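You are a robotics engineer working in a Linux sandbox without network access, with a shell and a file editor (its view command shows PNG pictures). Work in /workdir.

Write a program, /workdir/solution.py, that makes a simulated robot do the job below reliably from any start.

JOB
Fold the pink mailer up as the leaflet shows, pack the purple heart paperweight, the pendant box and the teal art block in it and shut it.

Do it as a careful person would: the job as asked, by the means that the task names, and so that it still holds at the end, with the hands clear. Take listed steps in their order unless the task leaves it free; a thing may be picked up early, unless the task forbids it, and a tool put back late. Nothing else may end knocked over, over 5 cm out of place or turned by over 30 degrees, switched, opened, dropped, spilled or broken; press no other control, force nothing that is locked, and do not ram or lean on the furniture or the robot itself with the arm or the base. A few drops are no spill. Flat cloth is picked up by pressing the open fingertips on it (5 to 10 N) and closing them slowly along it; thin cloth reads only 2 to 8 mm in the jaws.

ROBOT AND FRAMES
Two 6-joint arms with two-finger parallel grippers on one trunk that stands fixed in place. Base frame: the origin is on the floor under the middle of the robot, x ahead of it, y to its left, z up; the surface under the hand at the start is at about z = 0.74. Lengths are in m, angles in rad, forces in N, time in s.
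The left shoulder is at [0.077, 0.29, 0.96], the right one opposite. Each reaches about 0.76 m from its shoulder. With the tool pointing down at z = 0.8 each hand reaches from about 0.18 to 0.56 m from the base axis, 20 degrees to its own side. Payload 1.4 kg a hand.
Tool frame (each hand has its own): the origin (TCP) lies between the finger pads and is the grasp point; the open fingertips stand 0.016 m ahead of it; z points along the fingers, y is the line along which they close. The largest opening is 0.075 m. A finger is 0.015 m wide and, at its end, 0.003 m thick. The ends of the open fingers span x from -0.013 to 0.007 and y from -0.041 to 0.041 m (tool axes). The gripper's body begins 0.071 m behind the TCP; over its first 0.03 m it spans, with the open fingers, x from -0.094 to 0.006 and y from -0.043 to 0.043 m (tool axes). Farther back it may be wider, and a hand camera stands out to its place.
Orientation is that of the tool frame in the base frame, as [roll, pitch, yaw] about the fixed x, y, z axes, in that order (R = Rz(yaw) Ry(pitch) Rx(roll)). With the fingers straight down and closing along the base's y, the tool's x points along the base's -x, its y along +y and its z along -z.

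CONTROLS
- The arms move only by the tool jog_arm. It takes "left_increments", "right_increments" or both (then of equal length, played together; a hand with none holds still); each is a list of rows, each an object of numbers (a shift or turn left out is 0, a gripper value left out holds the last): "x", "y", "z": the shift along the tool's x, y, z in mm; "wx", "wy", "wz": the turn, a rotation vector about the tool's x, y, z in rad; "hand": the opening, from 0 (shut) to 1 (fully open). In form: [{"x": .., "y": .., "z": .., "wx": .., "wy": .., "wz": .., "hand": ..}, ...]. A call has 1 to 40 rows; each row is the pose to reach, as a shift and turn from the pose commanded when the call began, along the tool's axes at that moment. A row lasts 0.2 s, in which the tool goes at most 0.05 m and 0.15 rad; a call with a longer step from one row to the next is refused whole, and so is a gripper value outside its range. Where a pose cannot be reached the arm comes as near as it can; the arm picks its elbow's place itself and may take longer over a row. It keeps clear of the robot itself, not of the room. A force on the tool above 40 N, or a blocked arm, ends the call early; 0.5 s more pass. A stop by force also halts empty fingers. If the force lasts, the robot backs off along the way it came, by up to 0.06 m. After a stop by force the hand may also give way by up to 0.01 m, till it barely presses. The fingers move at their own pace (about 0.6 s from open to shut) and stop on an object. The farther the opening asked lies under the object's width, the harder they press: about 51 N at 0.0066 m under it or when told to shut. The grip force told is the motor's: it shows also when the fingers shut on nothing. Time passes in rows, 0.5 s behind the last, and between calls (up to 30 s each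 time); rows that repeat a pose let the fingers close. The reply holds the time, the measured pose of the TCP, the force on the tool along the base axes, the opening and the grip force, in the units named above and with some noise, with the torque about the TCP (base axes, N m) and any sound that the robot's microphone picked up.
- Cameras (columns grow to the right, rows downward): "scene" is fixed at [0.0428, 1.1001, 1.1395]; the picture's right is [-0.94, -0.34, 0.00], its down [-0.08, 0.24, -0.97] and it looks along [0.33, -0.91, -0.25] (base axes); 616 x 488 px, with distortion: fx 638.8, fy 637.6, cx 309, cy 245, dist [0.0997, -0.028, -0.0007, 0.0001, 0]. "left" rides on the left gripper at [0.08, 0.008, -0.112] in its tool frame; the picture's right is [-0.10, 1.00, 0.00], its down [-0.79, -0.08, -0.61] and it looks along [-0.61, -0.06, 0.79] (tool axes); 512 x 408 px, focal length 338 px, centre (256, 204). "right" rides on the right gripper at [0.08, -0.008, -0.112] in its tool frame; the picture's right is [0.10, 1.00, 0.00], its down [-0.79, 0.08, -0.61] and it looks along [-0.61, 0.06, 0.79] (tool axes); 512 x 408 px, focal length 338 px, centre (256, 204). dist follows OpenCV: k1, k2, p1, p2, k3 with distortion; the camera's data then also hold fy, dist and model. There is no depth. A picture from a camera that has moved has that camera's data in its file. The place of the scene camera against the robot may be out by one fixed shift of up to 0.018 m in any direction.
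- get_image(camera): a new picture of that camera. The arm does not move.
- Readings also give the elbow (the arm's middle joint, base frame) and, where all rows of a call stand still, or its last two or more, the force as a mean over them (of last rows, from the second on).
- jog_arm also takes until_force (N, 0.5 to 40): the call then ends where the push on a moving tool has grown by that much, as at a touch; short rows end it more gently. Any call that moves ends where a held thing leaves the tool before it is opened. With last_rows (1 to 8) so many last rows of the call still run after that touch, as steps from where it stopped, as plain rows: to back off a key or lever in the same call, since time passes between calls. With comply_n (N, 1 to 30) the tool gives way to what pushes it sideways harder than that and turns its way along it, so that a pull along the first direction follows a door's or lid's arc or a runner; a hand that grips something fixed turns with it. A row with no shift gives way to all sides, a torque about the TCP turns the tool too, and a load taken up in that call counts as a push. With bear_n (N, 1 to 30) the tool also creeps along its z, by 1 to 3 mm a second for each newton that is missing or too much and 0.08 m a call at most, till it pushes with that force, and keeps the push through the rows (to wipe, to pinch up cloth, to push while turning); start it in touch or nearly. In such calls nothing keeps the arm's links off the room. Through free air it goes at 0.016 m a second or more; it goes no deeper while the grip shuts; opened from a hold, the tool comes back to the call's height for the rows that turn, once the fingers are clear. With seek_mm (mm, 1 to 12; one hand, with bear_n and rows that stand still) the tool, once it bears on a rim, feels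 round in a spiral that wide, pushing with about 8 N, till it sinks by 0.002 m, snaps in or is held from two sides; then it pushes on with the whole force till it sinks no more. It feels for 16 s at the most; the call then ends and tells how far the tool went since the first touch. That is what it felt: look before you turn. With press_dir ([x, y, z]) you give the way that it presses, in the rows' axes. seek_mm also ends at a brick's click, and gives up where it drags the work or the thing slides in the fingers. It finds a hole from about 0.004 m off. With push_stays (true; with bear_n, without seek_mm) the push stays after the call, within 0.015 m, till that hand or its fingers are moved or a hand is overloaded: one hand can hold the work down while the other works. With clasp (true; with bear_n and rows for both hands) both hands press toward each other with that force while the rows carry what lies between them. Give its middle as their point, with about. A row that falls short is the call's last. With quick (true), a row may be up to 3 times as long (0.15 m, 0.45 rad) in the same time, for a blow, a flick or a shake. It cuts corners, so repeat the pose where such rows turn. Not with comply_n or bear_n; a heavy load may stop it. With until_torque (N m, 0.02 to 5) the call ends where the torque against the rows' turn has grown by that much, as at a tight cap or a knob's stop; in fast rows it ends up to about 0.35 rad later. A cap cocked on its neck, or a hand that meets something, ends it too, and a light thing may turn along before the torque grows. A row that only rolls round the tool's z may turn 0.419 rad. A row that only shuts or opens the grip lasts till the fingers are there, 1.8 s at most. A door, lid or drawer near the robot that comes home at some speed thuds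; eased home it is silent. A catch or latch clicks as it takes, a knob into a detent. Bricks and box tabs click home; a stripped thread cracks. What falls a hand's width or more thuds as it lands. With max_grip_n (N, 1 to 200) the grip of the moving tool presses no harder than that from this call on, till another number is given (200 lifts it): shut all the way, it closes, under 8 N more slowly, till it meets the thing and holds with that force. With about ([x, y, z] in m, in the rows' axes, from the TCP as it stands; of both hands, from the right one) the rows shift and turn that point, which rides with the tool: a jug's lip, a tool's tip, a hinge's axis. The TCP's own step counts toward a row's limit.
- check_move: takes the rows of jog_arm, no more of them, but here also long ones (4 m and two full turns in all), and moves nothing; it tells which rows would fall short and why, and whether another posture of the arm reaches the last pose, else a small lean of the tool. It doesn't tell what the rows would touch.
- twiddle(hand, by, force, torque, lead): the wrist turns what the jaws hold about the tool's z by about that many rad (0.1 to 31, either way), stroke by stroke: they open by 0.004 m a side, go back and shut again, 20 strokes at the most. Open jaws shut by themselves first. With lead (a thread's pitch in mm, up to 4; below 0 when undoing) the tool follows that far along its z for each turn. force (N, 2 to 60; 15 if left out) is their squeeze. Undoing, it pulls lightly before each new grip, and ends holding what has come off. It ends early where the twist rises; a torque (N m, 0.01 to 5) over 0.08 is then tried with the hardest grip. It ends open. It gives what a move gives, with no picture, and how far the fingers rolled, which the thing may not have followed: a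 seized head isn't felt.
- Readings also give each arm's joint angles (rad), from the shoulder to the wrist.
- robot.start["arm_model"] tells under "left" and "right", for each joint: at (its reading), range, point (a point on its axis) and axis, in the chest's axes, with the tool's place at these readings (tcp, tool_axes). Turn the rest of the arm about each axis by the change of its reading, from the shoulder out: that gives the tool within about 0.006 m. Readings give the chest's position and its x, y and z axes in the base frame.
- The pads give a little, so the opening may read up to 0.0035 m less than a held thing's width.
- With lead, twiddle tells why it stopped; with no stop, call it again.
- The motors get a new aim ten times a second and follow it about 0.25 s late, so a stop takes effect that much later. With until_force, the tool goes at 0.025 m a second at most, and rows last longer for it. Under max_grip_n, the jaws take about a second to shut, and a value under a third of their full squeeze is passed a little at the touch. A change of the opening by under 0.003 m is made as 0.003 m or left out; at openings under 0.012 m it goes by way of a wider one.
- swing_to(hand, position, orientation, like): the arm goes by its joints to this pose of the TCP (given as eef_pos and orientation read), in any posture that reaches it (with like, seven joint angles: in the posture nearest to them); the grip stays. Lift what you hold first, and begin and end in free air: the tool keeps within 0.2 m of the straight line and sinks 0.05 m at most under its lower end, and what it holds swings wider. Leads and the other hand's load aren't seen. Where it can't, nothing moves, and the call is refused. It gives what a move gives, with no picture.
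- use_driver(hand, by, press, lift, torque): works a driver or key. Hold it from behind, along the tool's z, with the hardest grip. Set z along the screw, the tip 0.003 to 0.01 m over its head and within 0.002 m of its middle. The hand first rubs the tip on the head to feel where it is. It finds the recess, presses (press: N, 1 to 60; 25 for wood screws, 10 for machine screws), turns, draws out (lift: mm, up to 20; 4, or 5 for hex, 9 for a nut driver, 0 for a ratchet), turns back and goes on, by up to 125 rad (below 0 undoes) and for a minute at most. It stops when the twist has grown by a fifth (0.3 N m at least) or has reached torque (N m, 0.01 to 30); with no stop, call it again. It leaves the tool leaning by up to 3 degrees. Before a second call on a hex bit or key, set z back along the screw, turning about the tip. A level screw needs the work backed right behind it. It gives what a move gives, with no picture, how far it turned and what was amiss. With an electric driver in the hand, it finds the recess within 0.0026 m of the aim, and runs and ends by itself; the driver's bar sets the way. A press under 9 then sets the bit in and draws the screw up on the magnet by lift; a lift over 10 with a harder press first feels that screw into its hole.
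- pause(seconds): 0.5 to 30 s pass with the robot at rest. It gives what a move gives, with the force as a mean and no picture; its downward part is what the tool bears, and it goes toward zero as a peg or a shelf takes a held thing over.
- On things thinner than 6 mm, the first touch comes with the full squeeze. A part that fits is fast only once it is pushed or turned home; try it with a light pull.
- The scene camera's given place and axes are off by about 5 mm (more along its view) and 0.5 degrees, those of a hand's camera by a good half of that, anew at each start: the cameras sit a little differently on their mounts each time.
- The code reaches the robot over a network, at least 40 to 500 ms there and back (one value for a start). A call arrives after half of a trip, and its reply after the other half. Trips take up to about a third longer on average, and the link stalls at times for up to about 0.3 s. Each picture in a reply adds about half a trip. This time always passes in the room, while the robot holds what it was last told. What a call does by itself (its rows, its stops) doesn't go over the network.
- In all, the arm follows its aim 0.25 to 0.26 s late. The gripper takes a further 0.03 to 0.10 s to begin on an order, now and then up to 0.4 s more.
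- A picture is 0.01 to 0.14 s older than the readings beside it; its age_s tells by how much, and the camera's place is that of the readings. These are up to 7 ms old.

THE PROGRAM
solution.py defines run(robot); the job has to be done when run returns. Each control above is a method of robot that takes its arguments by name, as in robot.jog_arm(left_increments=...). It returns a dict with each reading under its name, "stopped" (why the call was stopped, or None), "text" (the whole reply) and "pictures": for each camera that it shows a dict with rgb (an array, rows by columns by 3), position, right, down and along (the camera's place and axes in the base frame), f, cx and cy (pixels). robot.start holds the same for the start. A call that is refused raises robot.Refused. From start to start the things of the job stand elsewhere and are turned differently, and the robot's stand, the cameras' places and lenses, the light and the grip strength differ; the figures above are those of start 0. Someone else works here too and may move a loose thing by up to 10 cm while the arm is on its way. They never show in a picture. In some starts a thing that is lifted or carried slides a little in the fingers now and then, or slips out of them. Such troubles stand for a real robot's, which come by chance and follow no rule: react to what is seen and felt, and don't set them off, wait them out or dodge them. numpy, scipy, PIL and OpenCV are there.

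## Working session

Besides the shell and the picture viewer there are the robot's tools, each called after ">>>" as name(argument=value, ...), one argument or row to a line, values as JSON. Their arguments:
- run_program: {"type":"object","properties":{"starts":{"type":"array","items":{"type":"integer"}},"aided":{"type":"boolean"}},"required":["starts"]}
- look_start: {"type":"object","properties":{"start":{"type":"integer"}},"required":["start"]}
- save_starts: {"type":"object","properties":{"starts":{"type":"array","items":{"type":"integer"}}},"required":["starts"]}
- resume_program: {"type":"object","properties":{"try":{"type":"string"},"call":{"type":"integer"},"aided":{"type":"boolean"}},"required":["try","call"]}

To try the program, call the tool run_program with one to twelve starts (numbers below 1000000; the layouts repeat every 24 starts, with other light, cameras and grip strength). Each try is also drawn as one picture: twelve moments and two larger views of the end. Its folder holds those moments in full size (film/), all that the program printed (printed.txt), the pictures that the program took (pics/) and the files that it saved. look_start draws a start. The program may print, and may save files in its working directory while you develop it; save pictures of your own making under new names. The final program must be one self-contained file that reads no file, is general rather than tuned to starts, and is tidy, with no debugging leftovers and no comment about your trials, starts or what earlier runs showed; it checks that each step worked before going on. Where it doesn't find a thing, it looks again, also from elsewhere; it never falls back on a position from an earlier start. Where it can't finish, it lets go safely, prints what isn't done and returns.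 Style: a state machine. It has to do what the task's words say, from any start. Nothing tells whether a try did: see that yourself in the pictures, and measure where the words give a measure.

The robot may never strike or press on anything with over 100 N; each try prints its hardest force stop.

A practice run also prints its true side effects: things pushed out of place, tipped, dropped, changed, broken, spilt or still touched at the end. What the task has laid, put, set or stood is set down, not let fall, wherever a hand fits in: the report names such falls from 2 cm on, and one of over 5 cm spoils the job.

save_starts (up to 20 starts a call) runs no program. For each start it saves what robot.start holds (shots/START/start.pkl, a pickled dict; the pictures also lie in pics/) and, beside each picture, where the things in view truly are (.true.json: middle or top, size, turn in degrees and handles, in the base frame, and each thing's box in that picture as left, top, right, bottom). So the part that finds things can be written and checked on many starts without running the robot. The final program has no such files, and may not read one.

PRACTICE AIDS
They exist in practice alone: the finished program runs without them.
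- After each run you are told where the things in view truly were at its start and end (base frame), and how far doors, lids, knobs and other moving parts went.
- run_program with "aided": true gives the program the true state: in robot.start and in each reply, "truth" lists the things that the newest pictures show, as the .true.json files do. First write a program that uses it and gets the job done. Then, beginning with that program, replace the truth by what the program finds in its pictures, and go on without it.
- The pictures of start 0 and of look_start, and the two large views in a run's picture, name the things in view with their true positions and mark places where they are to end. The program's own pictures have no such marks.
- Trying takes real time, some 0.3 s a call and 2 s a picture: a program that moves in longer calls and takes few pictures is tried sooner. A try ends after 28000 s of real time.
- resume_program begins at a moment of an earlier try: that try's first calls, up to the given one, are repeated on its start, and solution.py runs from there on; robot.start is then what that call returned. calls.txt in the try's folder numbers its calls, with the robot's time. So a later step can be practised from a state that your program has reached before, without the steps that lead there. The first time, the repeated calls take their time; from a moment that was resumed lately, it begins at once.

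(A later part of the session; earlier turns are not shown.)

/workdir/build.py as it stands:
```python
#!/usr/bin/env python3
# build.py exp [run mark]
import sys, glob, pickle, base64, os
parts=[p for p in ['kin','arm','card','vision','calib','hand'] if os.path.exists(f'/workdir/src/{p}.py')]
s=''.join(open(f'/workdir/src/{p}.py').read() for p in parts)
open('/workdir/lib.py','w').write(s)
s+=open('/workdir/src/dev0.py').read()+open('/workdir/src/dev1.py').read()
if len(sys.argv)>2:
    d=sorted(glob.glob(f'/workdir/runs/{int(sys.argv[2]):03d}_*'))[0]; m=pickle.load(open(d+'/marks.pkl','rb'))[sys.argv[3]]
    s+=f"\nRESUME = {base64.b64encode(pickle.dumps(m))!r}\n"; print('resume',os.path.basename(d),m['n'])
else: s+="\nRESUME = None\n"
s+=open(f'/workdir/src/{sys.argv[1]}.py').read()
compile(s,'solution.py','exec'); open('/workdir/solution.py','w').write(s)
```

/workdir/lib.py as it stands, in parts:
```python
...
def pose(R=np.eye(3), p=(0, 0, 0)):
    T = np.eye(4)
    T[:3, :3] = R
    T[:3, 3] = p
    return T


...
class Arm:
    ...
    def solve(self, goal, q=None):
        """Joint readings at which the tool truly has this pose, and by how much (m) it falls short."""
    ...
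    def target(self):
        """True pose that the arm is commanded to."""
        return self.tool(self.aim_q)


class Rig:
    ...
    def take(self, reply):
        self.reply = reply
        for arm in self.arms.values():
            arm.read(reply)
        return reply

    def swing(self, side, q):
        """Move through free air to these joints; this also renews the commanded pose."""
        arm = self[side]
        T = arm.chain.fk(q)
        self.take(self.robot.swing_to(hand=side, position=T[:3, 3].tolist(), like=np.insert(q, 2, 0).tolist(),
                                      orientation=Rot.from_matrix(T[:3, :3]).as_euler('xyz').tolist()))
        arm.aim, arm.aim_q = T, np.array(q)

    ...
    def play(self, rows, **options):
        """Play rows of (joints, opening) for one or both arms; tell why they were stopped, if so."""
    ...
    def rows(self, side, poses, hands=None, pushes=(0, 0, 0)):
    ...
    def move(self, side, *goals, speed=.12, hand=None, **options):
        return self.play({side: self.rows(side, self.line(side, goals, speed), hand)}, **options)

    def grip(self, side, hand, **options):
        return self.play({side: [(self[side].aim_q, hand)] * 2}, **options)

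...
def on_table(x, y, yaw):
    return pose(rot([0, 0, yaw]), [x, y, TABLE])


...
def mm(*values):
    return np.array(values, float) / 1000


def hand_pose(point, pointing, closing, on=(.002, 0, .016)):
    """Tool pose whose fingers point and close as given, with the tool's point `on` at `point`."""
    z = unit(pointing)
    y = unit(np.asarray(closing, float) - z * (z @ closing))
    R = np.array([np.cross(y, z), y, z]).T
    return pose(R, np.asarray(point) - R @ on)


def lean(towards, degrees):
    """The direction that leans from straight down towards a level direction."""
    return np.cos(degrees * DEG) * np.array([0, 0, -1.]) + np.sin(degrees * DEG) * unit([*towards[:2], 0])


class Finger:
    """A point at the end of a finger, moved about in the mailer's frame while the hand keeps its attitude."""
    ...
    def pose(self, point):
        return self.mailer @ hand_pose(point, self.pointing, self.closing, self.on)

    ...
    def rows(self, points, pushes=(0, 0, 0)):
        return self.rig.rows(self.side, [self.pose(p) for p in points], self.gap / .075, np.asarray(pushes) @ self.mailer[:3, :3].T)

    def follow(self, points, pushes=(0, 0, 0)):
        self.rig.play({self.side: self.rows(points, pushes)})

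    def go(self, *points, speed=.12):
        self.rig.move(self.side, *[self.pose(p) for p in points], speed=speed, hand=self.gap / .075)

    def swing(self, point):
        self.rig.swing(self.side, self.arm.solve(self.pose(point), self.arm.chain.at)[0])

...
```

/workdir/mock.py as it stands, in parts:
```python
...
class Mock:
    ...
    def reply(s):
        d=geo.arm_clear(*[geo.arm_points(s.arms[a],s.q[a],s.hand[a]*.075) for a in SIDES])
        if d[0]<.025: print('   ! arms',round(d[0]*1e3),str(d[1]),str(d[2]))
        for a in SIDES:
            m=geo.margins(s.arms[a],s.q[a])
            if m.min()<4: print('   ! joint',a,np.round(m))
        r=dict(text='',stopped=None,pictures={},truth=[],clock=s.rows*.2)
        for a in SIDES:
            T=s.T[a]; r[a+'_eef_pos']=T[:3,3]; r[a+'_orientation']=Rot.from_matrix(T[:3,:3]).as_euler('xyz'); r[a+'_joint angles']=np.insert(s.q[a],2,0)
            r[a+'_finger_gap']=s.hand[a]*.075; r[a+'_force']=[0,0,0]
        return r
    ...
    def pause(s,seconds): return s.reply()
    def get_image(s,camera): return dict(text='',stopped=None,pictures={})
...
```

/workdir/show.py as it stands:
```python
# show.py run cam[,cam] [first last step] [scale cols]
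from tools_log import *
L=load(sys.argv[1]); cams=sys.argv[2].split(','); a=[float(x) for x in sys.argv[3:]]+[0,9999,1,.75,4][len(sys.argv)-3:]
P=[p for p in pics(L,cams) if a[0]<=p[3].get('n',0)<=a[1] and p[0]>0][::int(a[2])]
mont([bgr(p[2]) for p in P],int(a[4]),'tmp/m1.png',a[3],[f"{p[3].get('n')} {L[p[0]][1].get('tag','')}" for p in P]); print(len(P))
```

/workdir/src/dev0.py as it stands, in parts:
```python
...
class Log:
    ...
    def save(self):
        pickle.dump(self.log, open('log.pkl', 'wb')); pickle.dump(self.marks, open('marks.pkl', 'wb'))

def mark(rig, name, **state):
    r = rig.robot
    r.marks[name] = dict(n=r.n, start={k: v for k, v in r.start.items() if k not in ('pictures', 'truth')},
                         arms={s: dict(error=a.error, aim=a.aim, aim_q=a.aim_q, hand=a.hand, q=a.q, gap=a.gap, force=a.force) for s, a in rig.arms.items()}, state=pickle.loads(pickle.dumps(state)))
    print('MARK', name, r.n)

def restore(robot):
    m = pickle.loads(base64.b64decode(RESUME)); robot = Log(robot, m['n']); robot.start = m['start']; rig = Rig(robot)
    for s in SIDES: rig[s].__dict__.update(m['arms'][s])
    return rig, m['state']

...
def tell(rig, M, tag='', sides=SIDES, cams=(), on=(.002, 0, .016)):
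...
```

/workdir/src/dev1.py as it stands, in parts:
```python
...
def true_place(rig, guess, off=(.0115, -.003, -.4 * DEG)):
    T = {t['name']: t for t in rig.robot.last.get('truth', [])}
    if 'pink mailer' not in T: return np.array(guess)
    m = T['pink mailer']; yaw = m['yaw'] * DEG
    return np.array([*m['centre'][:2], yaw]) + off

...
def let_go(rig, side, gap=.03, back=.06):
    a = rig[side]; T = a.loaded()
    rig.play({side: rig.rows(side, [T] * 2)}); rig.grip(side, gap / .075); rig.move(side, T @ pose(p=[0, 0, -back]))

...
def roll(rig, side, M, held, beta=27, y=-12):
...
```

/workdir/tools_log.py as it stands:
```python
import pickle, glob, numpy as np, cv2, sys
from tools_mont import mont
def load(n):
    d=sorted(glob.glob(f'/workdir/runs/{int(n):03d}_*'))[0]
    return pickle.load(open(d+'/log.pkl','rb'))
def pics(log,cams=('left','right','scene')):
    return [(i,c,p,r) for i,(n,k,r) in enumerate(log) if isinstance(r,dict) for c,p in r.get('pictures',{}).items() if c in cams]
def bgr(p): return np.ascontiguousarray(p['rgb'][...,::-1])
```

>>> resume_program(
  try="033_start0",
  call=220,
  aided=true,
)

```text
start 0: the program ran to its end; ended at 488 s after 57 calls; force stops 0; side effects: mailer right back ear is still touched; picture: runs/035_start0/film.png
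truly, at the start (base frame, m): pink mailer middle [0.405, -0.06, 0.741], turned -68.0 degrees; purple heart paperweight middle [0.484, 0.293, 0.748], turned 101.0 degrees; pink mailer inside top [0.408, -0.058, 0.743], turned -68.0 degrees; pendant box middle [0.691, 0.121, 0.748], turned 87.0 degrees; teal art block middle [0.436, -0.408, 0.748], turned 35.0 degrees; pink mailer front wall middle [0.33, -0.089, 0.741], turned to 0.0 degrees (shut 90.0, open 0.0); pink mailer right front ear middle [0.371, -0.189, 0.741], turned to -0.0 degrees (shut 90.0, open 0.0); pink mailer left inner wall middle [0.337, 0.109, 0.741], turned to -0.0 degrees (shut 90.0, open 0.0); pink mailer left wall top middle [0.349, 0.08, 0.741], turned to -0.0 degrees (shut 90.0, open 0.0); pink mailer left outer wall middle [0.361, 0.05, 0.741], turned to -0.0 degrees (shut 90.0, open 0.0); pink mailer left front ear middle [0.291, 0.011, 0.741], turned to -0.0 degrees (shut 90.0, open 0.0); pink mailer right outer wall middle [0.448, -0.169, 0.741], turned to -0.0 degrees (shut 90.0, open 0.0); pink mailer right wall top middle [0.46, -0.199, 0.741], turned to -0.0 degrees (shut 90.0, open 0.0); pink mailer left back ear middle [0.438, 0.069, 0.741], turned to 0.0 degrees (shut 90.0, open 0.0); pink mailer right inner wall middle [0.472, -0.228, 0.741], turned to -0.0 degrees (shut 90.0, open 0.0); pink mailer back wall middle [0.479, -0.03, 0.741], turned to -0.0 degrees (shut 90.0, open 0.0)
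truly, at the end (base frame, m): pink mailer middle [0.424, -0.008, 0.742], turned -90.0 degrees; purple heart paperweight middle [0.484, 0.293, 0.748], turned 101.0 degrees; pendant box middle [0.691, 0.121, 0.748], turned 87.0 degrees; teal art block middle [0.436, -0.408, 0.748], turned 35.0 degrees; pink mailer right back ear middle [0.453, -0.093, 0.769], turned to 91.9 degrees (shut 90.0, open 0.0); pink mailer right front ear middle [0.395, -0.091, 0.769], turned to 95.2 degrees (shut 90.0, open 0.0); pink mailer right outer wall middle [0.424, -0.126, 0.742], turned to 0.8 degrees (shut 90.0, open 0.0); pink mailer left inner wall middle [0.424, 0.093, 0.81], turned to 38.4 degrees (shut 90.0, open 0.0); pink mailer right lid wing middle [0.473, -0.107, 0.85], turned to 1.1 degrees (shut 90.0, open 0.0); pink mailer right wall top middle [0.424, -0.158, 0.742], turned to -0.4 degrees (shut 90.0, open 0.0); pink mailer left front ear middle [0.395, 0.077, 0.769], turned to 89.4 degrees (shut 90.0, open 0.0); pink mailer left wall top middle [0.424, 0.116, 0.79], turned to 53.2 degrees (shut 90.0, open 0.0); pink mailer back wall middle [0.475, -0.008, 0.771], turned to 91.0 degrees (shut 90.0, open 0.0); pink mailer left lid wing middle [0.473, 0.09, 0.85], turned to 0.7 degrees (shut 90.0, open 0.0); pink mailer left outer wall middle [0.424, 0.098, 0.764], turned to 50.5 degrees (shut 90.0, open 0.0); pink mailer front wall middle [0.373, -0.008, 0.77], turned to 90.2 degrees (shut 90.0, open 0.0)
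truly, parts that move: pink mailer front wall turns from 90 (shut) to 0 (open) degrees: 0 at the start, 0 to 90.4 on the way, 90.2 at the end; pink mailer right front ear turns from 90 (shut) to 0 (open) degrees: -0 at the start, -27.4 to 159.5 on the way, 95.2 at the end; pink mailer left inner wall turns from 90 (shut) to 0 (open) degrees: -0 at the start, -0.1 to 69.1 on the way, 38.4 at the end; pink mailer left wall top turns from 90 (shut) to 0 (open) degrees: -0 at the start, -0 to 95.2 on the way, 53.2 at the end; pink mailer left outer wall turns from 90 (shut) to 0 (open) degrees: -0 at the start, -0 to 90.1 on the way, 50.5 at the end; pink mailer left front ear turns from 90 (shut) to 0 (open) degrees: -0 at the start, -0 to 98 on the way, 89.4 at the end; pink mailer right outer wall turns from 90 (shut) to 0 (open) degrees: -0 at the start, -0 to 6.1 on the way, 0.8 at the end; pink mailer right wall top turns from 90 (shut) to 0 (open) degrees: -0 at the start, -0.4 to -0 on the way, -0.4 at the end
229 pinched  l:[-44.2 -51.3  41. ] d[0.1 0.2 0.4] P[ 0.3 -0.  -0.5] g2.5 B=60 F=89 beL=87 feL=98 feR=-27 iR=1 M=[424, -3, 742],-92,t0
233 ear 165  r:[ 57.9 -35.2  36.2] d[ 1.8  1.5 -1. ] P[ 0.1 -0.6  1.1] g0.0 B=60 F=90 beL=87 feL=98 beR=-1 feR=159 iR=1 M=[424, -3, 742],-92,t0
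236    back  F=90 beL=87 feL=98 beR=-1 feR=95 iR=1 M=[424, -3, 741],-92,t0
239 ear 172  r:[58.4 52.1 38.3] d[ 3.9  0.5 -0.6] P[-1.7  0.1 -1.1] g0.0 B=59 F=90 beL=87 feL=98 beR=145 feR=95 wR=1 M=[425, 1, 741],-90,t0
242    back  F=90 beL=87 feL=98 beR=87 feR=95 iR=1 wR=1 M=[425, 1, 741],-90,t0
   (no truth for B
MARK ears 242
247 ear pinched  r:[82.2 44.6 47.1] d[-2.8 -1.1  1. ] P[ 0.4  0.4 -0.7] g2.1 B=59 F=90 beL=87 feL=98 beR=90 feR=95 wR=1 M=[425, -1, 741],-91,t0
250 upright  r:[82.3 22.7 36.3] d[-7.5  9.4  9.7] P[ 0.7 -0.4 -2.8] g2.1 B=90 F=90 beL=87 feL=98 beR=89 feR=95 iR=1 wR=1 M=[425, -1, 741],-91,t0
MARK upright 254
258 tilted  B=90 F=90 beR=87 feR=95 iR=1 wR=1 oR=6 M=[430, -4, 751],-94,t6
261 under  B=91 F=90 iL=4 oL=9 tL=5 beR=88 feR=95 iR=1 wR=1 oR=1 M=[431, -5, 742],-94,t0
263 up  B=91 feL=98 iL=6 wL=1 oL=83 tL=7 beR=88 feR=95 iR=1 wR=1 oR=1 M=[431, -5, 742],-94,t0
265 psi 90  l:[-67.3  -7.8  65.3] d[6.4 3.3 4.8] P[-0.7  0.5 -2.4] g69.7 F=90 beL=90 feL=98 iL=12 wL=1 oL=90 tL=68 beR=90 feR=95 wR=1 oR=1 M=[427, -7, 741],-92,t0
267 psi 140  l:[-67.9  -6.6  35.2] d[6.6 4.5 4.3] P[-1.   0.1 -2. ] g44.9 F=90 beL=89 feL=95 iL=39 wL=1 oL=88 tL=91 beR=90 feR=95 wR=1 oR=1 M=[427, -7, 741],-92,t0
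269 psi 175  l:[-77.6  -6.2  25.8] d[6.5 4.9 8.3] P[-0.3  2.2 -8. ] g20.4 B=91 F=90 beL=89 feL=91 iL=67 oL=89 tL=94 beR=90 feR=95 wR=1 oR=1 M=[427, -7, 741],-92,t0
MARK down 269
273 squeezed  l:[-77.9  -6.2  25.6] d[6.2 4.9 8.1] P[-0.3  2.2 -7.9] g20.2 r:[86.2 23.6 36.3] d[-8.7 20.8 19.4] P[ 0.  -1.3 -5.5] g2.1 B=91 F=90 feL=91 iL=69 wL=1 oL=89 tL=93 beR=90 feR=95 wR=1 oR=1 M=[427, -7, 741],-92,t0
277 released  B=91 F=90 feL=89 iL=38 wL=1 oL=51 tL=53 beR=92 feR=95 wR=1 oR=1 M=[424, -8, 742],-90,t0
MARK rolled 277
```

```bash
cd /workdir && ./py show.py 35 left 262 277 1 1.2 2
```

```text
6
```

View /workdir/tmp/m1.png

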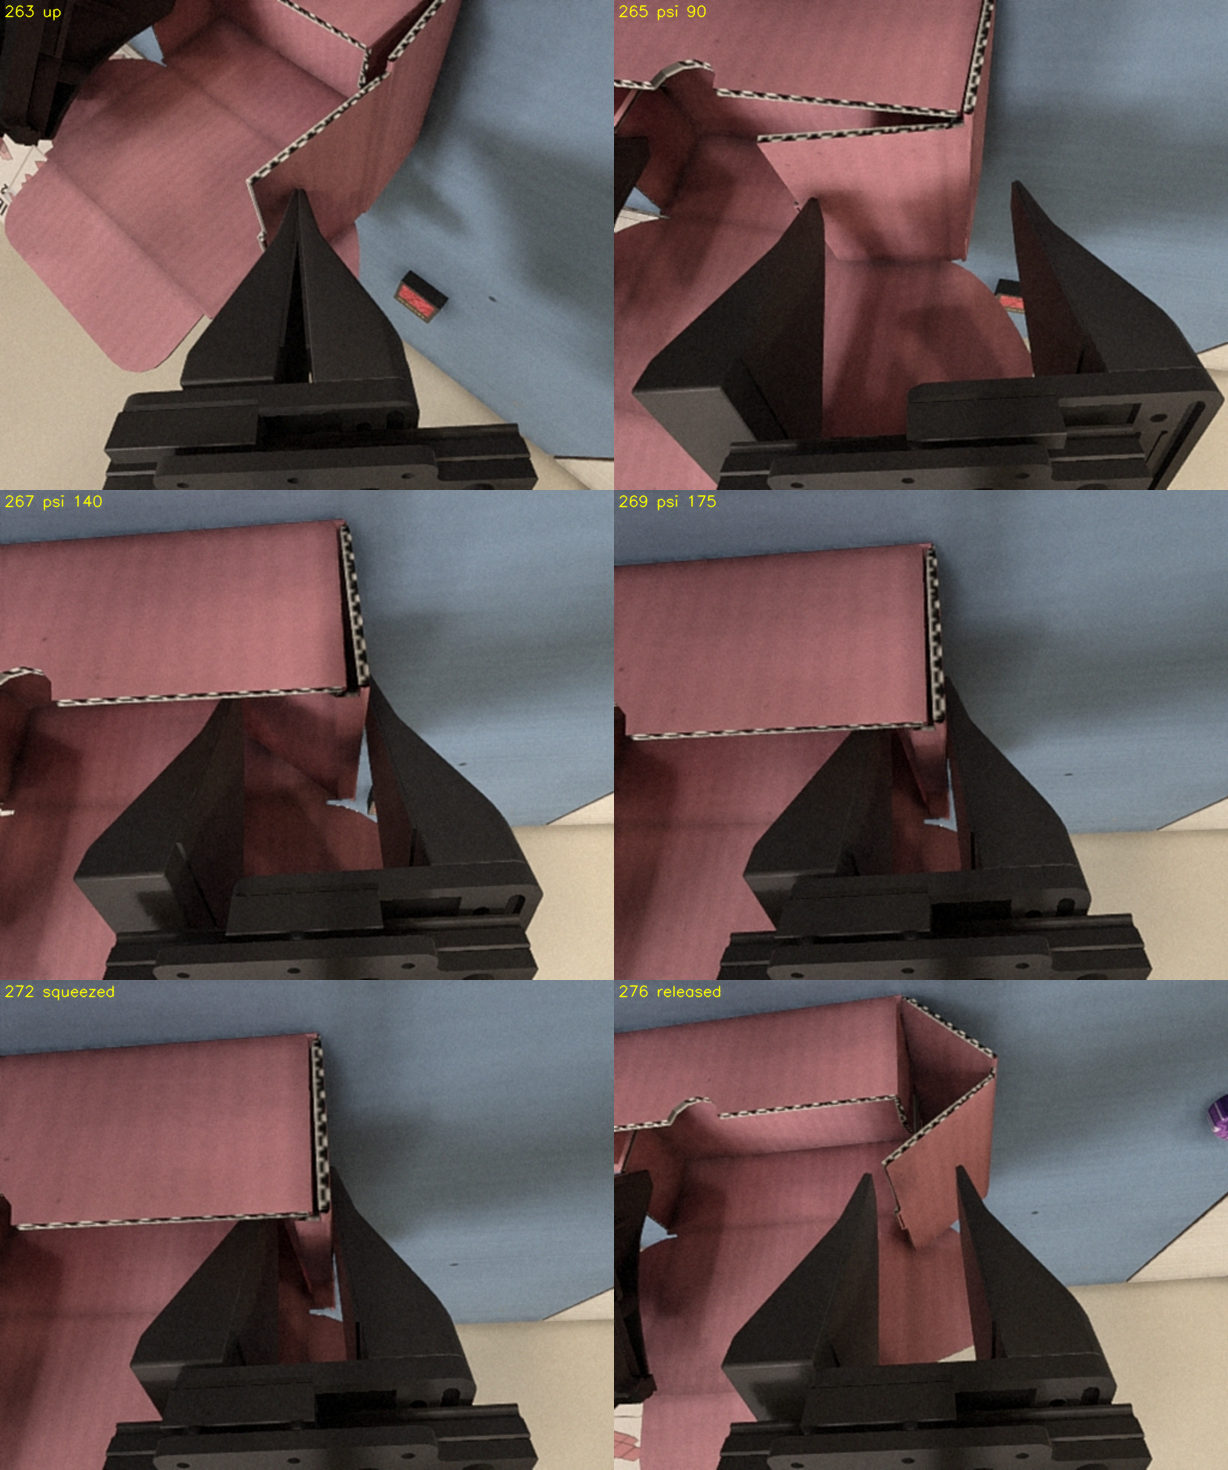

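```bash
cd /workdir && cat > src/e13.py <<'EOF'

def run(robot):
    rig, st = restore(robot); place = st['place']
    try:
        M = on_table(*place)
        def at(z, x=-81, y=-12): return M @ hand_pose(mm(x, y, z), lean(Y, 27), -X, (.003, 0, .016))
        for z, N in ((27, 60), (15, 25), (15, 60), (9, 60)):
            rig.play({'left': rig.rows('left', [rig['left'].target()] * 2, .36)})
            rig.play({'left': rig.rows('left', [at(z, -76)] * 3, .40)}); tell(rig, M, f'at {z}', ['left'], ['left'])
            rig.play({'left': rig.rows('left', [at(z)] * 3, 0.)}, max_grip_n=N); rig.robot.pause(seconds=2); print(rig.robot.last['left_finger_force']); tell(rig, M, f'  squeezed {N}', ['left'], ['left'])
            if rig['left'].gap < .015: break
        mark(rig, 'squeezed', place=place)
        rig.grip('left', .4); rig.move('left', rig['left'].target() @ pose(p=[0, 0, -.09])); tell(rig, M, 'released', [], ['left', 'scene']); mark(rig, 'rolled', place=place)
    finally:
        rig.robot.save()
EOF
./py build.py e13 35 down && ./py mock.py | grep -E '!|Err|Fail'
```

```text
resume 035_start0 269Traceback (most recent call last):
  File "/workdir/mock.py", line 45, in <module>
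    G['run'](Mock())
    ~~~~~~~~^^^^^^^^
  File "/workdir/solution.py", line 810, in run
    rig.play({'left': rig.rows('left', [at(z)] * 3, 0.)}, max_grip_n=N); rig.robot.pause(seconds=2); print(rig.robot.last['left_finger_force']); tell(rig, M, f'  squeezed {N}', ['left'], ['left'])
                                                                                                           ~~~~~~~~~~~~~~^^^^^^^^^^^^^^^^^^^^^
KeyError: 'left_finger_force'
```

>>> resume_program(
  try="035_start0",
  call=269,
  aided=true,
)

```text
start 0: the program ran to its end; ended at 500 s after 16 calls; force stops 0; side effects: mailer right back ear is still touched; picture: runs/036_start0/film.png
truly, at the start (base frame, m): pink mailer middle [0.405, -0.06, 0.741], turned -68.0 degrees; purple heart paperweight middle [0.484, 0.293, 0.748], turned 101.0 degrees; pink mailer inside top [0.408, -0.058, 0.743], turned -68.0 degrees; pendant box middle [0.691, 0.121, 0.748], turned 87.0 degrees; teal art block middle [0.436, -0.408, 0.748], turned 35.0 degrees; pink mailer front wall middle [0.33, -0.089, 0.741], turned to 0.0 degrees (shut 90.0, open 0.0); pink mailer right front ear middle [0.371, -0.189, 0.741], turned to -0.0 degrees (shut 90.0, open 0.0); pink mailer left inner wall middle [0.337, 0.109, 0.741], turned to -0.0 degrees (shut 90.0, open 0.0); pink mailer left wall top middle [0.349, 0.08, 0.741], turned to -0.0 degrees (shut 90.0, open 0.0); pink mailer left outer wall middle [0.361, 0.05, 0.741], turned to -0.0 degrees (shut 90.0, open 0.0); pink mailer left front ear middle [0.291, 0.011, 0.741], turned to -0.0 degrees (shut 90.0, open 0.0); pink mailer right outer wall middle [0.448, -0.169, 0.741], turned to -0.0 degrees (shut 90.0, open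 0.0); pink mailer right wall top middle [0.46, -0.199, 0.741], turned to -0.0 degrees (shut 90.0, open 0.0); pink mailer left back ear middle [0.438, 0.069, 0.741], turned to 0.0 degrees (shut 90.0, open 0.0); pink mailer right inner wall middle [0.472, -0.228, 0.741], turned to -0.0 degrees (shut 90.0, open 0.0); pink mailer back wall middle [0.479, -0.03, 0.741], turned to -0.0 degrees (shut 90.0, open 0.0)
truly, at the end (base frame, m): pink mailer middle [0.425, -0.009, 0.742], turned -90.0 degrees; purple heart paperweight middle [0.484, 0.293, 0.748], turned 101.0 degrees; pendant box middle [0.691, 0.121, 0.748], turned 87.0 degrees; teal art block middle [0.436, -0.408, 0.748], turned 35.0 degrees; pink mailer right back ear middle [0.454, -0.093, 0.77], turned to 91.9 degrees (shut 90.0, open 0.0); pink mailer right front ear middle [0.394, -0.092, 0.77], turned to 95.0 degrees (shut 90.0, open 0.0); pink mailer right outer wall middle [0.424, -0.127, 0.742], turned to 0.7 degrees (shut 90.0, open 0.0); pink mailer left inner wall middle [0.425, 0.086, 0.799], turned to 63.5 degrees (shut 90.0, open 0.0); pink mailer right lid wing middle [0.477, -0.107, 0.85], turned to 1.0 degrees (shut 90.0, open 0.0); pink mailer right wall top middle [0.424, -0.159, 0.742], turned to -0.4 degrees (shut 90.0, open 0.0); pink mailer left front ear middle [0.395, 0.076, 0.77], turned to 88.9 degrees (shut 90.0, open 0.0); pink mailer left wall top middle [0.425, 0.114, 0.79], turned to 54.0 degrees (shut 90.0, open 0.0); pink mailer back wall middle [0.477, -0.009, 0.771], turned to 88.8 degrees (shut 90.0, open 0.0); pink mailer left outer wall middle [0.425, 0.097, 0.764], turned to 51.6 degrees (shut 90.0, open 0.0); pink mailer front wall middle [0.372, -0.009, 0.77],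 turned to 87.9 degrees (shut 90.0, open 0.0); pink mailer right inner wall middle [0.424, -0.19, 0.743], turned to 0.9 degrees (shut 90.0, open 0.0)
truly, parts that move: pink mailer front wall turns from 90 (shut) to 0 (open) degrees: 0 at the start, 0 to 90.4 on the way, 87.9 at the end; pink mailer right front ear turns from 90 (shut) to 0 (open) degrees: -0 at the start, -27.4 to 159.5 on the way, 95 at the end; pink mailer left inner wall turns from 90 (shut) to 0 (open) degrees: -0 at the start, -0.1 to 110.7 on the way, 63.5 at the end; pink mailer left wall top turns from 90 (shut) to 0 (open) degrees: -0 at the start, -0 to 97.8 on the way, 54 at the end; pink mailer left outer wall turns from 90 (shut) to 0 (open) degrees: -0 at the start, -0 to 90.4 on the way, 51.6 at the end; pink mailer left front ear turns from 90 (shut) to 0 (open) degrees: -0 at the start, -0 to 98 on the way, 88.9 at the end; pink mailer right outer wall turns from 90 (shut) to 0 (open) degrees: -0 at the start, -0 to 6.1 on the way, 0.7 at the end; pink mailer right wall top turns from 90 (shut) to 0 (open) degrees: -0 at the start, -0.4 to -0 on the way, -0.4 at the end
272 at 27  l:[-72.3  -8.6  27.9] d[3.7 2.5 0.4] P[-0.7 -0.7  1.1] g30.0 B=91 F=90 beL=89 feL=90 iL=56 oL=89 tL=94 beR=90 feR=95 wR=1 oR=1 M=[427, -7, 741],-92,t0
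51.1
275   squeezed 60  l:[-75.7  -9.9  28.6] d[5.3 1.2 1.2] P[-1.1  0.3 -0.5] g16.4 B=89 F=88 beL=90 feL=90 iL=110 oL=90 tL=70 beR=90 feR=95 wR=1 oR=1 M=[427, -8, 742],-92,t0
278 at 15  l:[-77.1 -12.1  15.6] d[-1.1 -1.   0.2] P[ 0.1  0.5 -0.7] g30.4 B=89 F=88 beL=90 feL=90 iL=109 oL=90 tL=70 beR=90 feR=95 wR=1 oR=1 M=[427, -8, 742],-92,t0
34.6
281   squeezed 25  l:[-82.  -11.7  14.7] d[-1.  -0.6 -0.8] P[ 0.  -0.   0.5] g9.0 B=89 F=88 beL=90 feL=90 iL=111 oL=90 tL=69 beR=90 feR=95 wR=1 oR=1 M=[427, -8, 742],-92,t0
MARK squeezed 281
285 released  B=89 F=88 feL=89 iL=64 oL=52 tL=54 beR=92 feR=95 iR=1 wR=1 oR=1 M=[425, -9, 742],-90,t0
MARK rolled 285
```

```bash
cd /workdir && sed -i "s/'_finger_gap'\]=/'_finger_force']=0; r[s+'_finger_gap']=/" mock.py && cat > src/e13.py <<'EOF'

def run(robot):
    rig, st = restore(robot); place = st['place']
    try:
        M = on_table(*place)
        def at(z, x=-82, y=-12): return M @ hand_pose(mm(x, y, z), lean(Y, 27), -X, (.003, 0, .016))
        rig.grip('left', 0, max_grip_n=12)
        for N in (5, 10, 15, 20, 26, 32):
            rig.play({'left': rig.rows('left', [at(14.7)] * 3, 0., [0, 0, -N])}); tell(rig, M, f'  down {N}', ['left'], ['left'])
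        mark(rig, 'pressed', place=place)
        rig.play({'left': rig.rows('left', [at(14.7)] * 3, 0.)})
        rig.grip('left', .4); rig.take(rig.robot.pause(seconds=2)); tell(rig, M, 'open', [], ['left']); rig.move('left', rig['left'].target() @ pose(p=[0, 0, -.09])); tell(rig, M, 'released', [], ['left', 'scene']); mark(rig, 'rolled', place=place)
    finally:
        rig.robot.save()
EOF
./py build.py e13 36 squeezed && ./py mock.py | grep -E '!|Err|Fail'
```

```text
resume 036_start0 281Traceback (most recent call last):
  File "/workdir/mock.py", line 45, in <module>
    G['run'](Mock())
    ~~~~~~~~^^^^^^^^
  File "/workdir/solution.py", line 807, in run
    rig.grip('left', 0, max_grip_n=12)
    ~~~~~~~~^^^^^^^^^^^^^^^^^^^^^^^^^^
  File "/workdir/solution.py", line 283, in grip
    return self.play({side: [(self[side].aim_q, hand)] * 2}, **options)
           ~~~~~~~~~^^^^^^^^^^^^^^^^^^^^^^^^^^^^^^^^^^^^^^^^^^^^^^^^^^^
  File "/workdir/solution.py", line 243, in play
    reply = self.take(self.robot.jog_arm(**call, **options))
                      ~~~~~~~~~~~~~~~~~~^^^^^^^^^^^^^^^^^^^
  File "/workdir/solution.py", line 631, in call
    r = getattr(self.r, name)(**k); self.log.append((name, k, r)); self.last = r; r['n'] = self.n
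  File "/workdir/mock.py", line 38, in jog_arm
    return s.reply()
           ~~~~~~~^^
  File "/workdir/mock.py", line 24, in reply
    r[a+'_finger_force']=0; r[s+'_finger_gap']=s.hand[a]*.075; r[a+'_force']=[0,0,0]
                              ~^~~~~~~~~~~~~~
TypeError: unsupported operand type(s) for +: 'Mock' and 'str'
```

```bash
cd /workdir && sed -i "s/r\[s+'_finger_gap'\]/r[a+'_finger_gap']/" mock.py && ./py mock.py | grep -E '!|Err|Fail'; echo ok
```

```text
ok
```

>>> resume_program(
  try="036_start0",
  call=281,
  aided=true,
)

```text
start 0: the program ran to its end; ended at 516 s after 20 calls; force stops 0; side effects: mailer right back ear is still touched; picture: runs/037_start0/film.png
truly, at the start (base frame, m): pink mailer middle [0.405, -0.06, 0.741], turned -68.0 degrees; purple heart paperweight middle [0.484, 0.293, 0.748], turned 101.0 degrees; pink mailer inside top [0.408, -0.058, 0.743], turned -68.0 degrees; pendant box middle [0.691, 0.121, 0.748], turned 87.0 degrees; teal art block middle [0.436, -0.408, 0.748], turned 35.0 degrees; pink mailer front wall middle [0.33, -0.089, 0.741], turned to 0.0 degrees (shut 90.0, open 0.0); pink mailer right front ear middle [0.371, -0.189, 0.741], turned to -0.0 degrees (shut 90.0, open 0.0); pink mailer left inner wall middle [0.337, 0.109, 0.741], turned to -0.0 degrees (shut 90.0, open 0.0); pink mailer left wall top middle [0.349, 0.08, 0.741], turned to -0.0 degrees (shut 90.0, open 0.0); pink mailer left outer wall middle [0.361, 0.05, 0.741], turned to -0.0 degrees (shut 90.0, open 0.0); pink mailer left front ear middle [0.291, 0.011, 0.741], turned to -0.0 degrees (shut 90.0, open 0.0); pink mailer right outer wall middle [0.448, -0.169, 0.741], turned to -0.0 degrees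 (shut 90.0, open 0.0); pink mailer right wall top middle [0.46, -0.199, 0.741], turned to -0.0 degrees (shut 90.0, open 0.0); pink mailer left back ear middle [0.438, 0.069, 0.741], turned to 0.0 degrees (shut 90.0, open 0.0); pink mailer right inner wall middle [0.472, -0.228, 0.741], turned to -0.0 degrees (shut 90.0, open 0.0); pink mailer back wall middle [0.479, -0.03, 0.741], turned to -0.0 degrees (shut 90.0, open 0.0)
truly, at the end (base frame, m): pink mailer middle [0.427, -0.008, 0.742], turned -92.0 degrees; purple heart paperweight middle [0.484, 0.293, 0.748], turned 101.0 degrees; pendant box middle [0.691, 0.121, 0.748], turned 87.0 degrees; teal art block middle [0.436, -0.408, 0.748], turned 35.0 degrees; pink mailer right back ear middle [0.454, -0.094, 0.769], turned to 90.3 degrees (shut 90.0, open 0.0); pink mailer right front ear middle [0.394, -0.09, 0.77], turned to 95.0 degrees (shut 90.0, open 0.0); pink mailer right outer wall middle [0.423, -0.125, 0.742], turned to 0.7 degrees (shut 90.0, open 0.0); pink mailer left wall top middle [0.43, 0.077, 0.8], turned to 75.4 degrees (shut 90.0, open 0.0); pink mailer right lid wing middle [0.476, -0.108, 0.85], turned to 1.0 degrees (shut 90.0, open 0.0); pink mailer right wall top middle [0.422, -0.158, 0.742], turned to -0.4 degrees (shut 90.0, open 0.0); pink mailer left front ear middle [0.4, 0.078, 0.77], turned to 89.5 degrees (shut 90.0, open 0.0); pink mailer back wall middle [0.479, -0.01, 0.771], turned to 89.0 degrees (shut 90.0, open 0.0); pink mailer left inner wall middle [0.43, 0.074, 0.773], turned to 103.6 degrees (shut 90.0, open 0.0); pink mailer left outer wall middle [0.43, 0.081, 0.771], turned to 89.7 degrees (shut 90.0, open 0.0); pink mailer front wall middle [0.375, -0.006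, 0.77], turned to 87.9 degrees (shut 90.0, open 0.0); pink mailer right inner wall middle [0.421, -0.189, 0.743], turned to 0.9 degrees (shut 90.0, open 0.0)
truly, parts that move: pink mailer front wall turns from 90 (shut) to 0 (open) degrees: 0 at the start, 0 to 90.3 on the way, 87.9 at the end; pink mailer right front ear turns from 90 (shut) to 0 (open) degrees: -0 at the start, -0 to 95.2 on the way, 95 at the end; pink mailer left inner wall turns from 90 (shut) to 0 (open) degrees: -0 at the start, -0 to 110.7 on the way, 103.6 at the end; pink mailer left wall top turns from 90 (shut) to 0 (open) degrees: -0 at the start, -0 to 97.8 on the way, 75.4 at the end; pink mailer left outer wall turns from 90 (shut) to 0 (open) degrees: -0 at the start, -0 to 90.4 on the way, 89.7 at the end; pink mailer left front ear turns from 90 (shut) to 0 (open) degrees: -0 at the start, -0 to 90.8 on the way, 89.5 at the end; pink mailer right outer wall turns from 90 (shut) to 0 (open) degrees: -0 at the start, -0 to 0.9 on the way, 0.7 at the end; pink mailer right wall top turns from 90 (shut) to 0 (open) degrees: -0 at the start, -0.4 to -0 on the way, -0.4 at the end
284   down 5  l:[-81.4 -11.4  14.7] d[4.4 8.5 6. ] P[-0.2 -0.4 -3.1] g8.6 B=89 F=88 feL=90 iL=111 oL=90 tL=69 beR=90 feR=95 iR=1 wR=1 oR=1 M=[427, -8, 741],-92,t0
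286   down 10  l:[-82.  -10.7  14.3] d[ 7.7 18.  11.8] P[-0.2 -0.8 -6.5] g8.6 B=89 F=88 feL=90 iL=111 oL=90 tL=69 beR=90 feR=95 iR=1 wR=1 oR=1 M=[427, -8, 741],-92,t0
288   down 15  l:[-82.2 -10.5  14. ] d[11.4 27.3 17.3] P[ -0.2  -1.2 -10.2] g8.6 B=89 F=88 feL=90 iL=110 oL=90 tL=70 beR=90 feR=95 iR=1 wR=1 oR=1 M=[427, -8, 741],-92,t0
290   down 20  l:[-83.8 -12.7  11.8] d[13.8 34.1 20.5] P[ -0.2  -1.8 -12.3] g8.6 B=89 F=88 feL=90 iL=110 oL=90 tL=70 beR=90 feR=95 iR=1 wR=1 oR=1 M=[427, -8, 741],-92,t0
292   down 26  l:[-84.8 -13.9   8.9] d[17.8 43.9 23.7] P[ -0.4  -3.  -13.8] g8.6 B=89 F=88 feL=90 iL=110 oL=90 tL=71 beR=90 feR=95 iR=1 wR=1 oR=1 M=[427, -8, 741],-92,t0
294   down 32  l:[-84.4 -13.9   8.2] d[23.1 55.1 28.5] P[ -0.7  -3.6 -17.8] g8.6 B=89 F=88 feL=90 iL=108 oL=90 tL=73 beR=90 feR=95 iR=1 wR=1 oR=1 M=[427, -8, 741],-92,t0
MARK pressed 294
298 open  B=89 F=88 feL=90 iL=104 oL=90 tL=75 beR=90 feR=95 iR=1 wR=1 oR=1 M=[427, -8, 742],-92,t0
301 released  B=89 F=88 feL=90 iL=104 oL=90 tL=75 beR=90 feR=95 iR=1 wR=1 oR=1 M=[427, -8, 742],-92,t0
MARK rolled 301
```

```bash
cd /workdir && cat > tmp/t.py <<'EOF'
from tools_log import *
for run in (36,37):
    L=load(run)
    seen=set()
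    for n,k,r in L[1:]:
        for line in r['text'].split('\n'):
            key=line.split(':')[0]
            if key not in seen or 'click' in line: seen.add(key); print(run,r.get('n'),line[:110])
    break
L=load(37); print([k for k in L[-3][2].keys()])
for t in L[-1][2]['truth']:
    if 'left' in t['name'] or t['name']=='pink mailer': print({k:v for k,v in t.items() if k not in ('box',)})
EOF
./py tmp/t.py | cut -c1-330
cat > src/e13.py <<'EOF'

def run(robot):
    rig, st = restore(robot); place = st['place']
    try:
        rig.robot.get_image(camera='scene'); place = true_place(rig, place); M = on_table(*place)
        f = Finger(rig, 'left', M, lean([.3, 1, 0], 22), Y, 0)
        f.swing(mm(-85, -8, 110)); f.go(mm(-85, -8, 68))
        for N in (0, 5, 10, 15, 20, 26, 32):
            f.follow([mm(-85, -8, 62)] * 3, [0, 0, -N]); tell(rig, M, f'  down {N}', ['left'], ['left'])
        f.follow([mm(-85, -8, 62)] * 3); f.go(mm(-85, -8, 110)); tell(rig, M, 'released', [], ['left', 'scene']); mark(rig, 'rolled', place=place)
    finally:
        rig.robot.save()
EOF
./py build.py e13 37 rolled && ./py mock.py | grep -E '!|Err|Fail'
```

```text
36 270 clock: 481.3
36 270 left_eef_pos: [0.4152, 0.0806, 0.7709]
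36 270 left_orientation: [-3.122, 0.438, 3.13]
36 270 left_force: [0.7, -1.9, 1.7]
36 270 left_mean force: [-0.74, -0.67, 4.94]
36 270 left_wrist_torque: [-0.03, 0.03, -0.01]
36 270 left_finger_gap: 0.0275
36 270 left_finger_force: 0.9
36 270 left_joint angles: [0.586, 0.616, 0.0, 1.915, 0.225, 1.787, 0.529]
36 270 left_elbow: [0.204, 0.2042, 1.1751]
36 270 right_eef_pos: [0.4346, -0.0958, 0.7763]
36 270 right_orientation: [-3.103, 0.794, -3.108]
36 270 right_force: [-0.4, -0.5, 7.2]
36 270 right_mean force: [-0.61, -0.61, 7.71]
36 270 right_wrist_torque: [0.05, -0.24, -0.02]
36 270 right_finger_gap: 0.0021
36 270 right_finger_force: 50.8
36 270 right_joint angles: [0.627, 0.552, 0.0, 2.197, -0.29, 2.016, 0.449]
36 270 right_elbow: [0.1879, -0.2072, 1.1849]
36 270 left joints allow a turn about the tool's z of: [1.047, -1.571]
36 270 chest position: [-0.0003, -0.0, 0.9598]
36 270 chest axes: [[1.0, 0.0, 0.0001], [0.0, 1.0, 0.0], [-0.0001, 0.0, 1.0]]
36 272 taken
['stopped', 'text', 'clock', 'left_eef_pos', 'left_orientation', 'left_force', 'left_wrist_torque', 'left_finger_gap', 'left_finger_force', 'left_joint angles', 'left_elbow', 'right_eef_pos', 'right_orientation', 'right_force', 'right_wrist_torque', 'right_finger_gap', 'right_finger_force', 'right_joint angles', 'right_elbow', "
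{'name': 'pink mailer', 'centre': [0.427, -0.008, 0.742], 'size': [0.176, 0.103, 0.003], 'yaw': -92.0, 'tilt': 0, 'foot_top_z': [0.74, 0.743]}
{'name': 'pink mailer left wall top', 'centre': [0.43, 0.077, 0.8], 'moves': 'turns', 'axis': [1.0, -0.03, 0.0], 'pivot': [0.43, 0.081, 0.8], 'now': 75.4, 'shut_open': [90.0, 0.0]}
{'name': 'pink mailer left front ear', 'centre': [0.4, 0.078, 0.77], 'handles': [[0.417, 0.078, 0.767]], 'moves': 'turns', 'axis': [0.04, 0.0, -1.0], 'pivot': [0.377, 0.079, 0.771], 'now': 89.5, 'shut_open': [90.0, 0.0]}
{'name': 'pink mailer left inner wall', 'centre': [0.43, 0.074, 0.773], 'handles': [[0.43, 0.073, 0.752]], 'moves': 'turns', 'axis': [1.0, -0.03, 0.0], 'pivot': [0.43, 0.074, 0.801], 'now': 103.6, 'shut_open': [90.0, 0.0]}
{'name': 'pink mailer left outer wall', 'centre': [0.43, 0.081, 0.771], 'moves': 'turns', 'axis': [1.0, -0.03, 0.0], 'pivot': [0.43, 0.08, 0.742], 'now': 89.7, 'shut_open': [90.0, 0.0]}
resume 037_start0 301
   ! arms 24 j5 j5
   ! arms 20 j5 j5
   ! arms 17 j5 j5
   ! arms 18 j5 j5
   ! arms 16 j5 j5
   ! arms 16 j5 j5
   ! arms 21 j5 j5
   ! arms 24 j5 j5
```

>>> resume_program(
  try="037_start0",
  call=301,
  aided=true,
)

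```text
start 0: the program ran to its end; ended at 534 s after 21 calls; force stops 1, the hardest at 42 N; side effects: mailer right back ear is still touched; picture: runs/038_start0/film.png
truly, at the start (base frame, m): pink mailer middle [0.405, -0.06, 0.741], turned -68.0 degrees; purple heart paperweight middle [0.484, 0.293, 0.748], turned 101.0 degrees; pink mailer inside top [0.408, -0.058, 0.743], turned -68.0 degrees; pendant box middle [0.691, 0.121, 0.748], turned 87.0 degrees; teal art block middle [0.436, -0.408, 0.748], turned 35.0 degrees; pink mailer front wall middle [0.33, -0.089, 0.741], turned to 0.0 degrees (shut 90.0, open 0.0); pink mailer right front ear middle [0.371, -0.189, 0.741], turned to -0.0 degrees (shut 90.0, open 0.0); pink mailer left inner wall middle [0.337, 0.109, 0.741], turned to -0.0 degrees (shut 90.0, open 0.0); pink mailer left wall top middle [0.349, 0.08, 0.741], turned to -0.0 degrees (shut 90.0, open 0.0); pink mailer left outer wall middle [0.361, 0.05, 0.741], turned to -0.0 degrees (shut 90.0, open 0.0); pink mailer left front ear middle [0.291, 0.011, 0.741], turned to -0.0 degrees (shut 90.0, open 0.0); pink mailer right outer wall middle [0.448, -0.169, 0.741], turned to -0.0 degrees (shut 90.0, open 0.0); pink mailer right wall top middle [0.46, -0.199, 0.741], turned to -0.0 degrees (shut 90.0, open 0.0); pink mailer left back ear middle [0.438, 0.069, 0.741], turned to 0.0 degrees (shut 90.0, open 0.0); pink mailer right inner wall middle [0.472, -0.228, 0.741], turned to -0.0 degrees (shut 90.0, open 0.0); pink mailer back wall middle [0.479, -0.03, 0.741], turned to -0.0 degrees (shut 90.0, open 0.0)
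truly, at the end (base frame, m): pink mailer middle [0.428, -0.007, 0.742], turned -92.0 degrees; purple heart paperweight middle [0.484, 0.293, 0.748], turned 101.0 degrees; pendant box middle [0.691, 0.121, 0.748], turned 87.0 degrees; teal art block middle [0.436, -0.408, 0.748], turned 35.0 degrees; pink mailer right back ear middle [0.454, -0.093, 0.769], turned to 90.1 degrees (shut 90.0, open 0.0); pink mailer right front ear middle [0.395, -0.089, 0.77], turned to 95.0 degrees (shut 90.0, open 0.0); pink mailer right outer wall middle [0.424, -0.124, 0.742], turned to 0.7 degrees (shut 90.0, open 0.0); pink mailer left wall top middle [0.431, 0.078, 0.799], turned to 94.5 degrees (shut 90.0, open 0.0); pink mailer right lid wing middle [0.477, -0.106, 0.85], turned to 1.0 degrees (shut 90.0, open 0.0); pink mailer left lid wing middle [0.483, 0.09, 0.85], turned to 0.7 degrees (shut 90.0, open 0.0); pink mailer right wall top middle [0.423, -0.156, 0.742], turned to -0.4 degrees (shut 90.0, open 0.0); pink mailer left front ear middle [0.401, 0.079, 0.77], turned to 89.4 degrees (shut 90.0, open 0.0); pink mailer left inner wall middle [0.43, 0.075, 0.771], turned to 84.8 degrees (shut 90.0, open 0.0); pink mailer left outer wall middle [0.431, 0.082, 0.771], turned to 89.5 degrees (shut 90.0, open 0.0); pink mailer back wall middle [0.48, -0.008, 0.771], turned to 89.2 degrees (shut 90.0, open 0.0); pink mailer front wall middle [0.376, -0.005, 0.77], turned to 88.7 degrees (shut 90.0, open 0.0)
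truly, parts that move: pink mailer front wall turns from 90 (shut) to 0 (open) degrees: 0 at the start, 0 to 88.7 on the way, 88.7 at the end; pink mailer right front ear turns from 90 (shut) to 0 (open) degrees: -0 at the start, -0 to 95 on the way, 95 at the end; pink mailer left inner wall turns from 90 (shut) to 0 (open) degrees: -0 at the start, -0 to 110.7 on the way, 84.8 at the end; pink mailer left wall top turns from 90 (shut) to 0 (open) degrees: -0 at the start, -0 to 94.5 on the way, 94.5 at the end; pink mailer left outer wall turns from 90 (shut) to 0 (open) degrees: -0 at the start, -0 to 90 on the way, 89.5 at the end; pink mailer left front ear turns from 90 (shut) to 0 (open) degrees: -0 at the start, -0 to 89.5 on the way, 89.4 at the end; pink mailer right outer wall turns from 90 (shut) to 0 (open) degrees: -0 at the start, -0 to 0.7 on the way, 0.7 at the end; pink mailer right wall top turns from 90 (shut) to 0 (open) degrees: -0 at the start, -0.4 to -0 on the way, -0.4 at the end
   SOUND 305 heard: click
306   down 0  l:[-84.   -8.8  63.2] d[ 0.  -0.8  1.1] P[ 0.   0.7 -1.6] g0.0 B=89 F=88 feL=89 iL=99 wL=1 oL=90 tL=80 beR=90 feR=95 wR=1 oR=1 M=[427, -8, 741],-92,t0
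308   down 5  l:[-83.6  -8.2  62.7] d[2.3 9.1 8.4] P[ 0.   0.2 -5. ] g0.0 B=89 F=89 feL=89 iL=97 wL=1 oL=90 tL=82 beR=90 feR=95 wR=1 oR=1 M=[427, -8, 741],-92,t0
310   down 10  l:[-85.3  -6.9  61.7] d[ 2.7 19.9 14.9] P[ 0.4 -0.9 -7.5] g0.0 B=89 F=89 iL=94 wL=1 oL=90 tL=85 beR=90 feR=95 iR=1 wR=1 oR=1 M=[427, -8, 741],-92,t0
312   down 15  l:[-86.4  -6.6  62.1] d[ 3.7 29.9 22.3] P[  0.7  -1.7 -10.7] g0.0 B=89 F=89 feL=89 iL=92 wL=1 oL=90 tL=88 beR=90 feR=95 wR=1 oR=1 M=[427, -8, 741],-92,t0
314   down 20  l:[-88.6  -8.8  59.2] d[ 3.8 37.7 25.9] P[  1.1  -2.5 -13.1] g0.0 B=89 F=89 feL=89 wL=1 oL=90 tL=89 beR=90 feR=95 iR=1 wR=1 oR=1 M=[427, -8, 741],-92,t0
316   down 26  l:[-89.5  -9.   56.6] d[ 5.8 49.6 30.7] P[  1.3  -4.  -15.1] g0.0 B=89 F=89 feL=89 wL=1 oL=90 tL=89 beR=90 feR=95 iR=1 wR=1 oR=1 M=[427, -8, 741],-92,t0
   STOP 317 stopped in row 3 (left hand): the force on the tool passed its limit at 42 N (the readings are from after the stop); the commanded pose is now the measured one
318   down 32  l:[-87.   -1.1  60.9] d[0. 0. 0.] P[0. 0. 0.] g0.0 B=89 F=89 feL=89 iL=85 wL=1 oL=90 tL=94 beR=88 feR=95 wR=1 oR=1 M=[432, -6, 742],-94,t0
322 released  B=89 F=89 feL=89 iL=85 wL=1 oL=90 tL=94 beR=90 feR=95 wR=1 oR=1 M=[428, -7, 742],-92,t0
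MARK rolled 322
```

```bash
cd /workdir && cat > src/e14.py <<'EOF'

def run(robot):
    rig, st = restore(robot); place = st['place']
    try:
        rig.robot.get_image(camera='scene'); place = true_place(rig, place); M = on_table(*place)
        def at(z, x, y=-12): return M @ hand_pose(mm(x, y, z), lean(Y, 27), -X, (.003, 0, .016))
        let_go(rig, 'right'); rig.move('right', pose(p=[0, -.1, .03]) @ rig['right'].target())
        rig.swing('left', rig['left'].solve(at(30, -85) @ pose(p=[0, 0, -.07]), rig['left'].chain.at)[0]); rig.grip('left', .5)
        rig.move('left', at(30, -85), speed=.08); rig.grip('left', 0, max_grip_n=45); tell(rig, M, 'held', ['left'], ['left'])
        roll(rig, 'right', M, at(30, -85)); mark(rig, 'down', place=place)
        rig.play({'right': rig.rows('right', [at(25, 81)] * 4, 0.)}, max_grip_n=60); rig.take(rig.robot.pause(seconds=2)); tell(rig, M, 'squeezed', ['right'], ['right']); mark(rig, 'squeezed', place=place)
        rig.grip('right', 0, max_grip_n=4); rig.take(rig.robot.pause(seconds=1)); tell(rig, M, 'light', ['right'], ['right'])
        for z in (20, 15, 10):
            rig.play({'right': rig.rows('right', [at(z, 84)] * 3, 0., [0, 0, -5])}); tell(rig, M, f'down {z}', ['right'], ['right'])
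        rig.grip('right', .4); rig.move('right', rig['right'].target() @ pose(p=[0, 0, -.09])); tell(rig, M, 'released', [], ['right', 'scene']); mark(rig, 'rolled', place=place)
    finally:
        rig.robot.save()
EOF
./py build.py e14 38 rolled && ./py mock.py | grep -E '!|Err|Fail'
```

```text
resume 038_start0 322
   ! arms 23 palm wrist
   ! arms 23 palm wrist
   ! arms 23 finger finger
   ! arms 23 j5 j5
```

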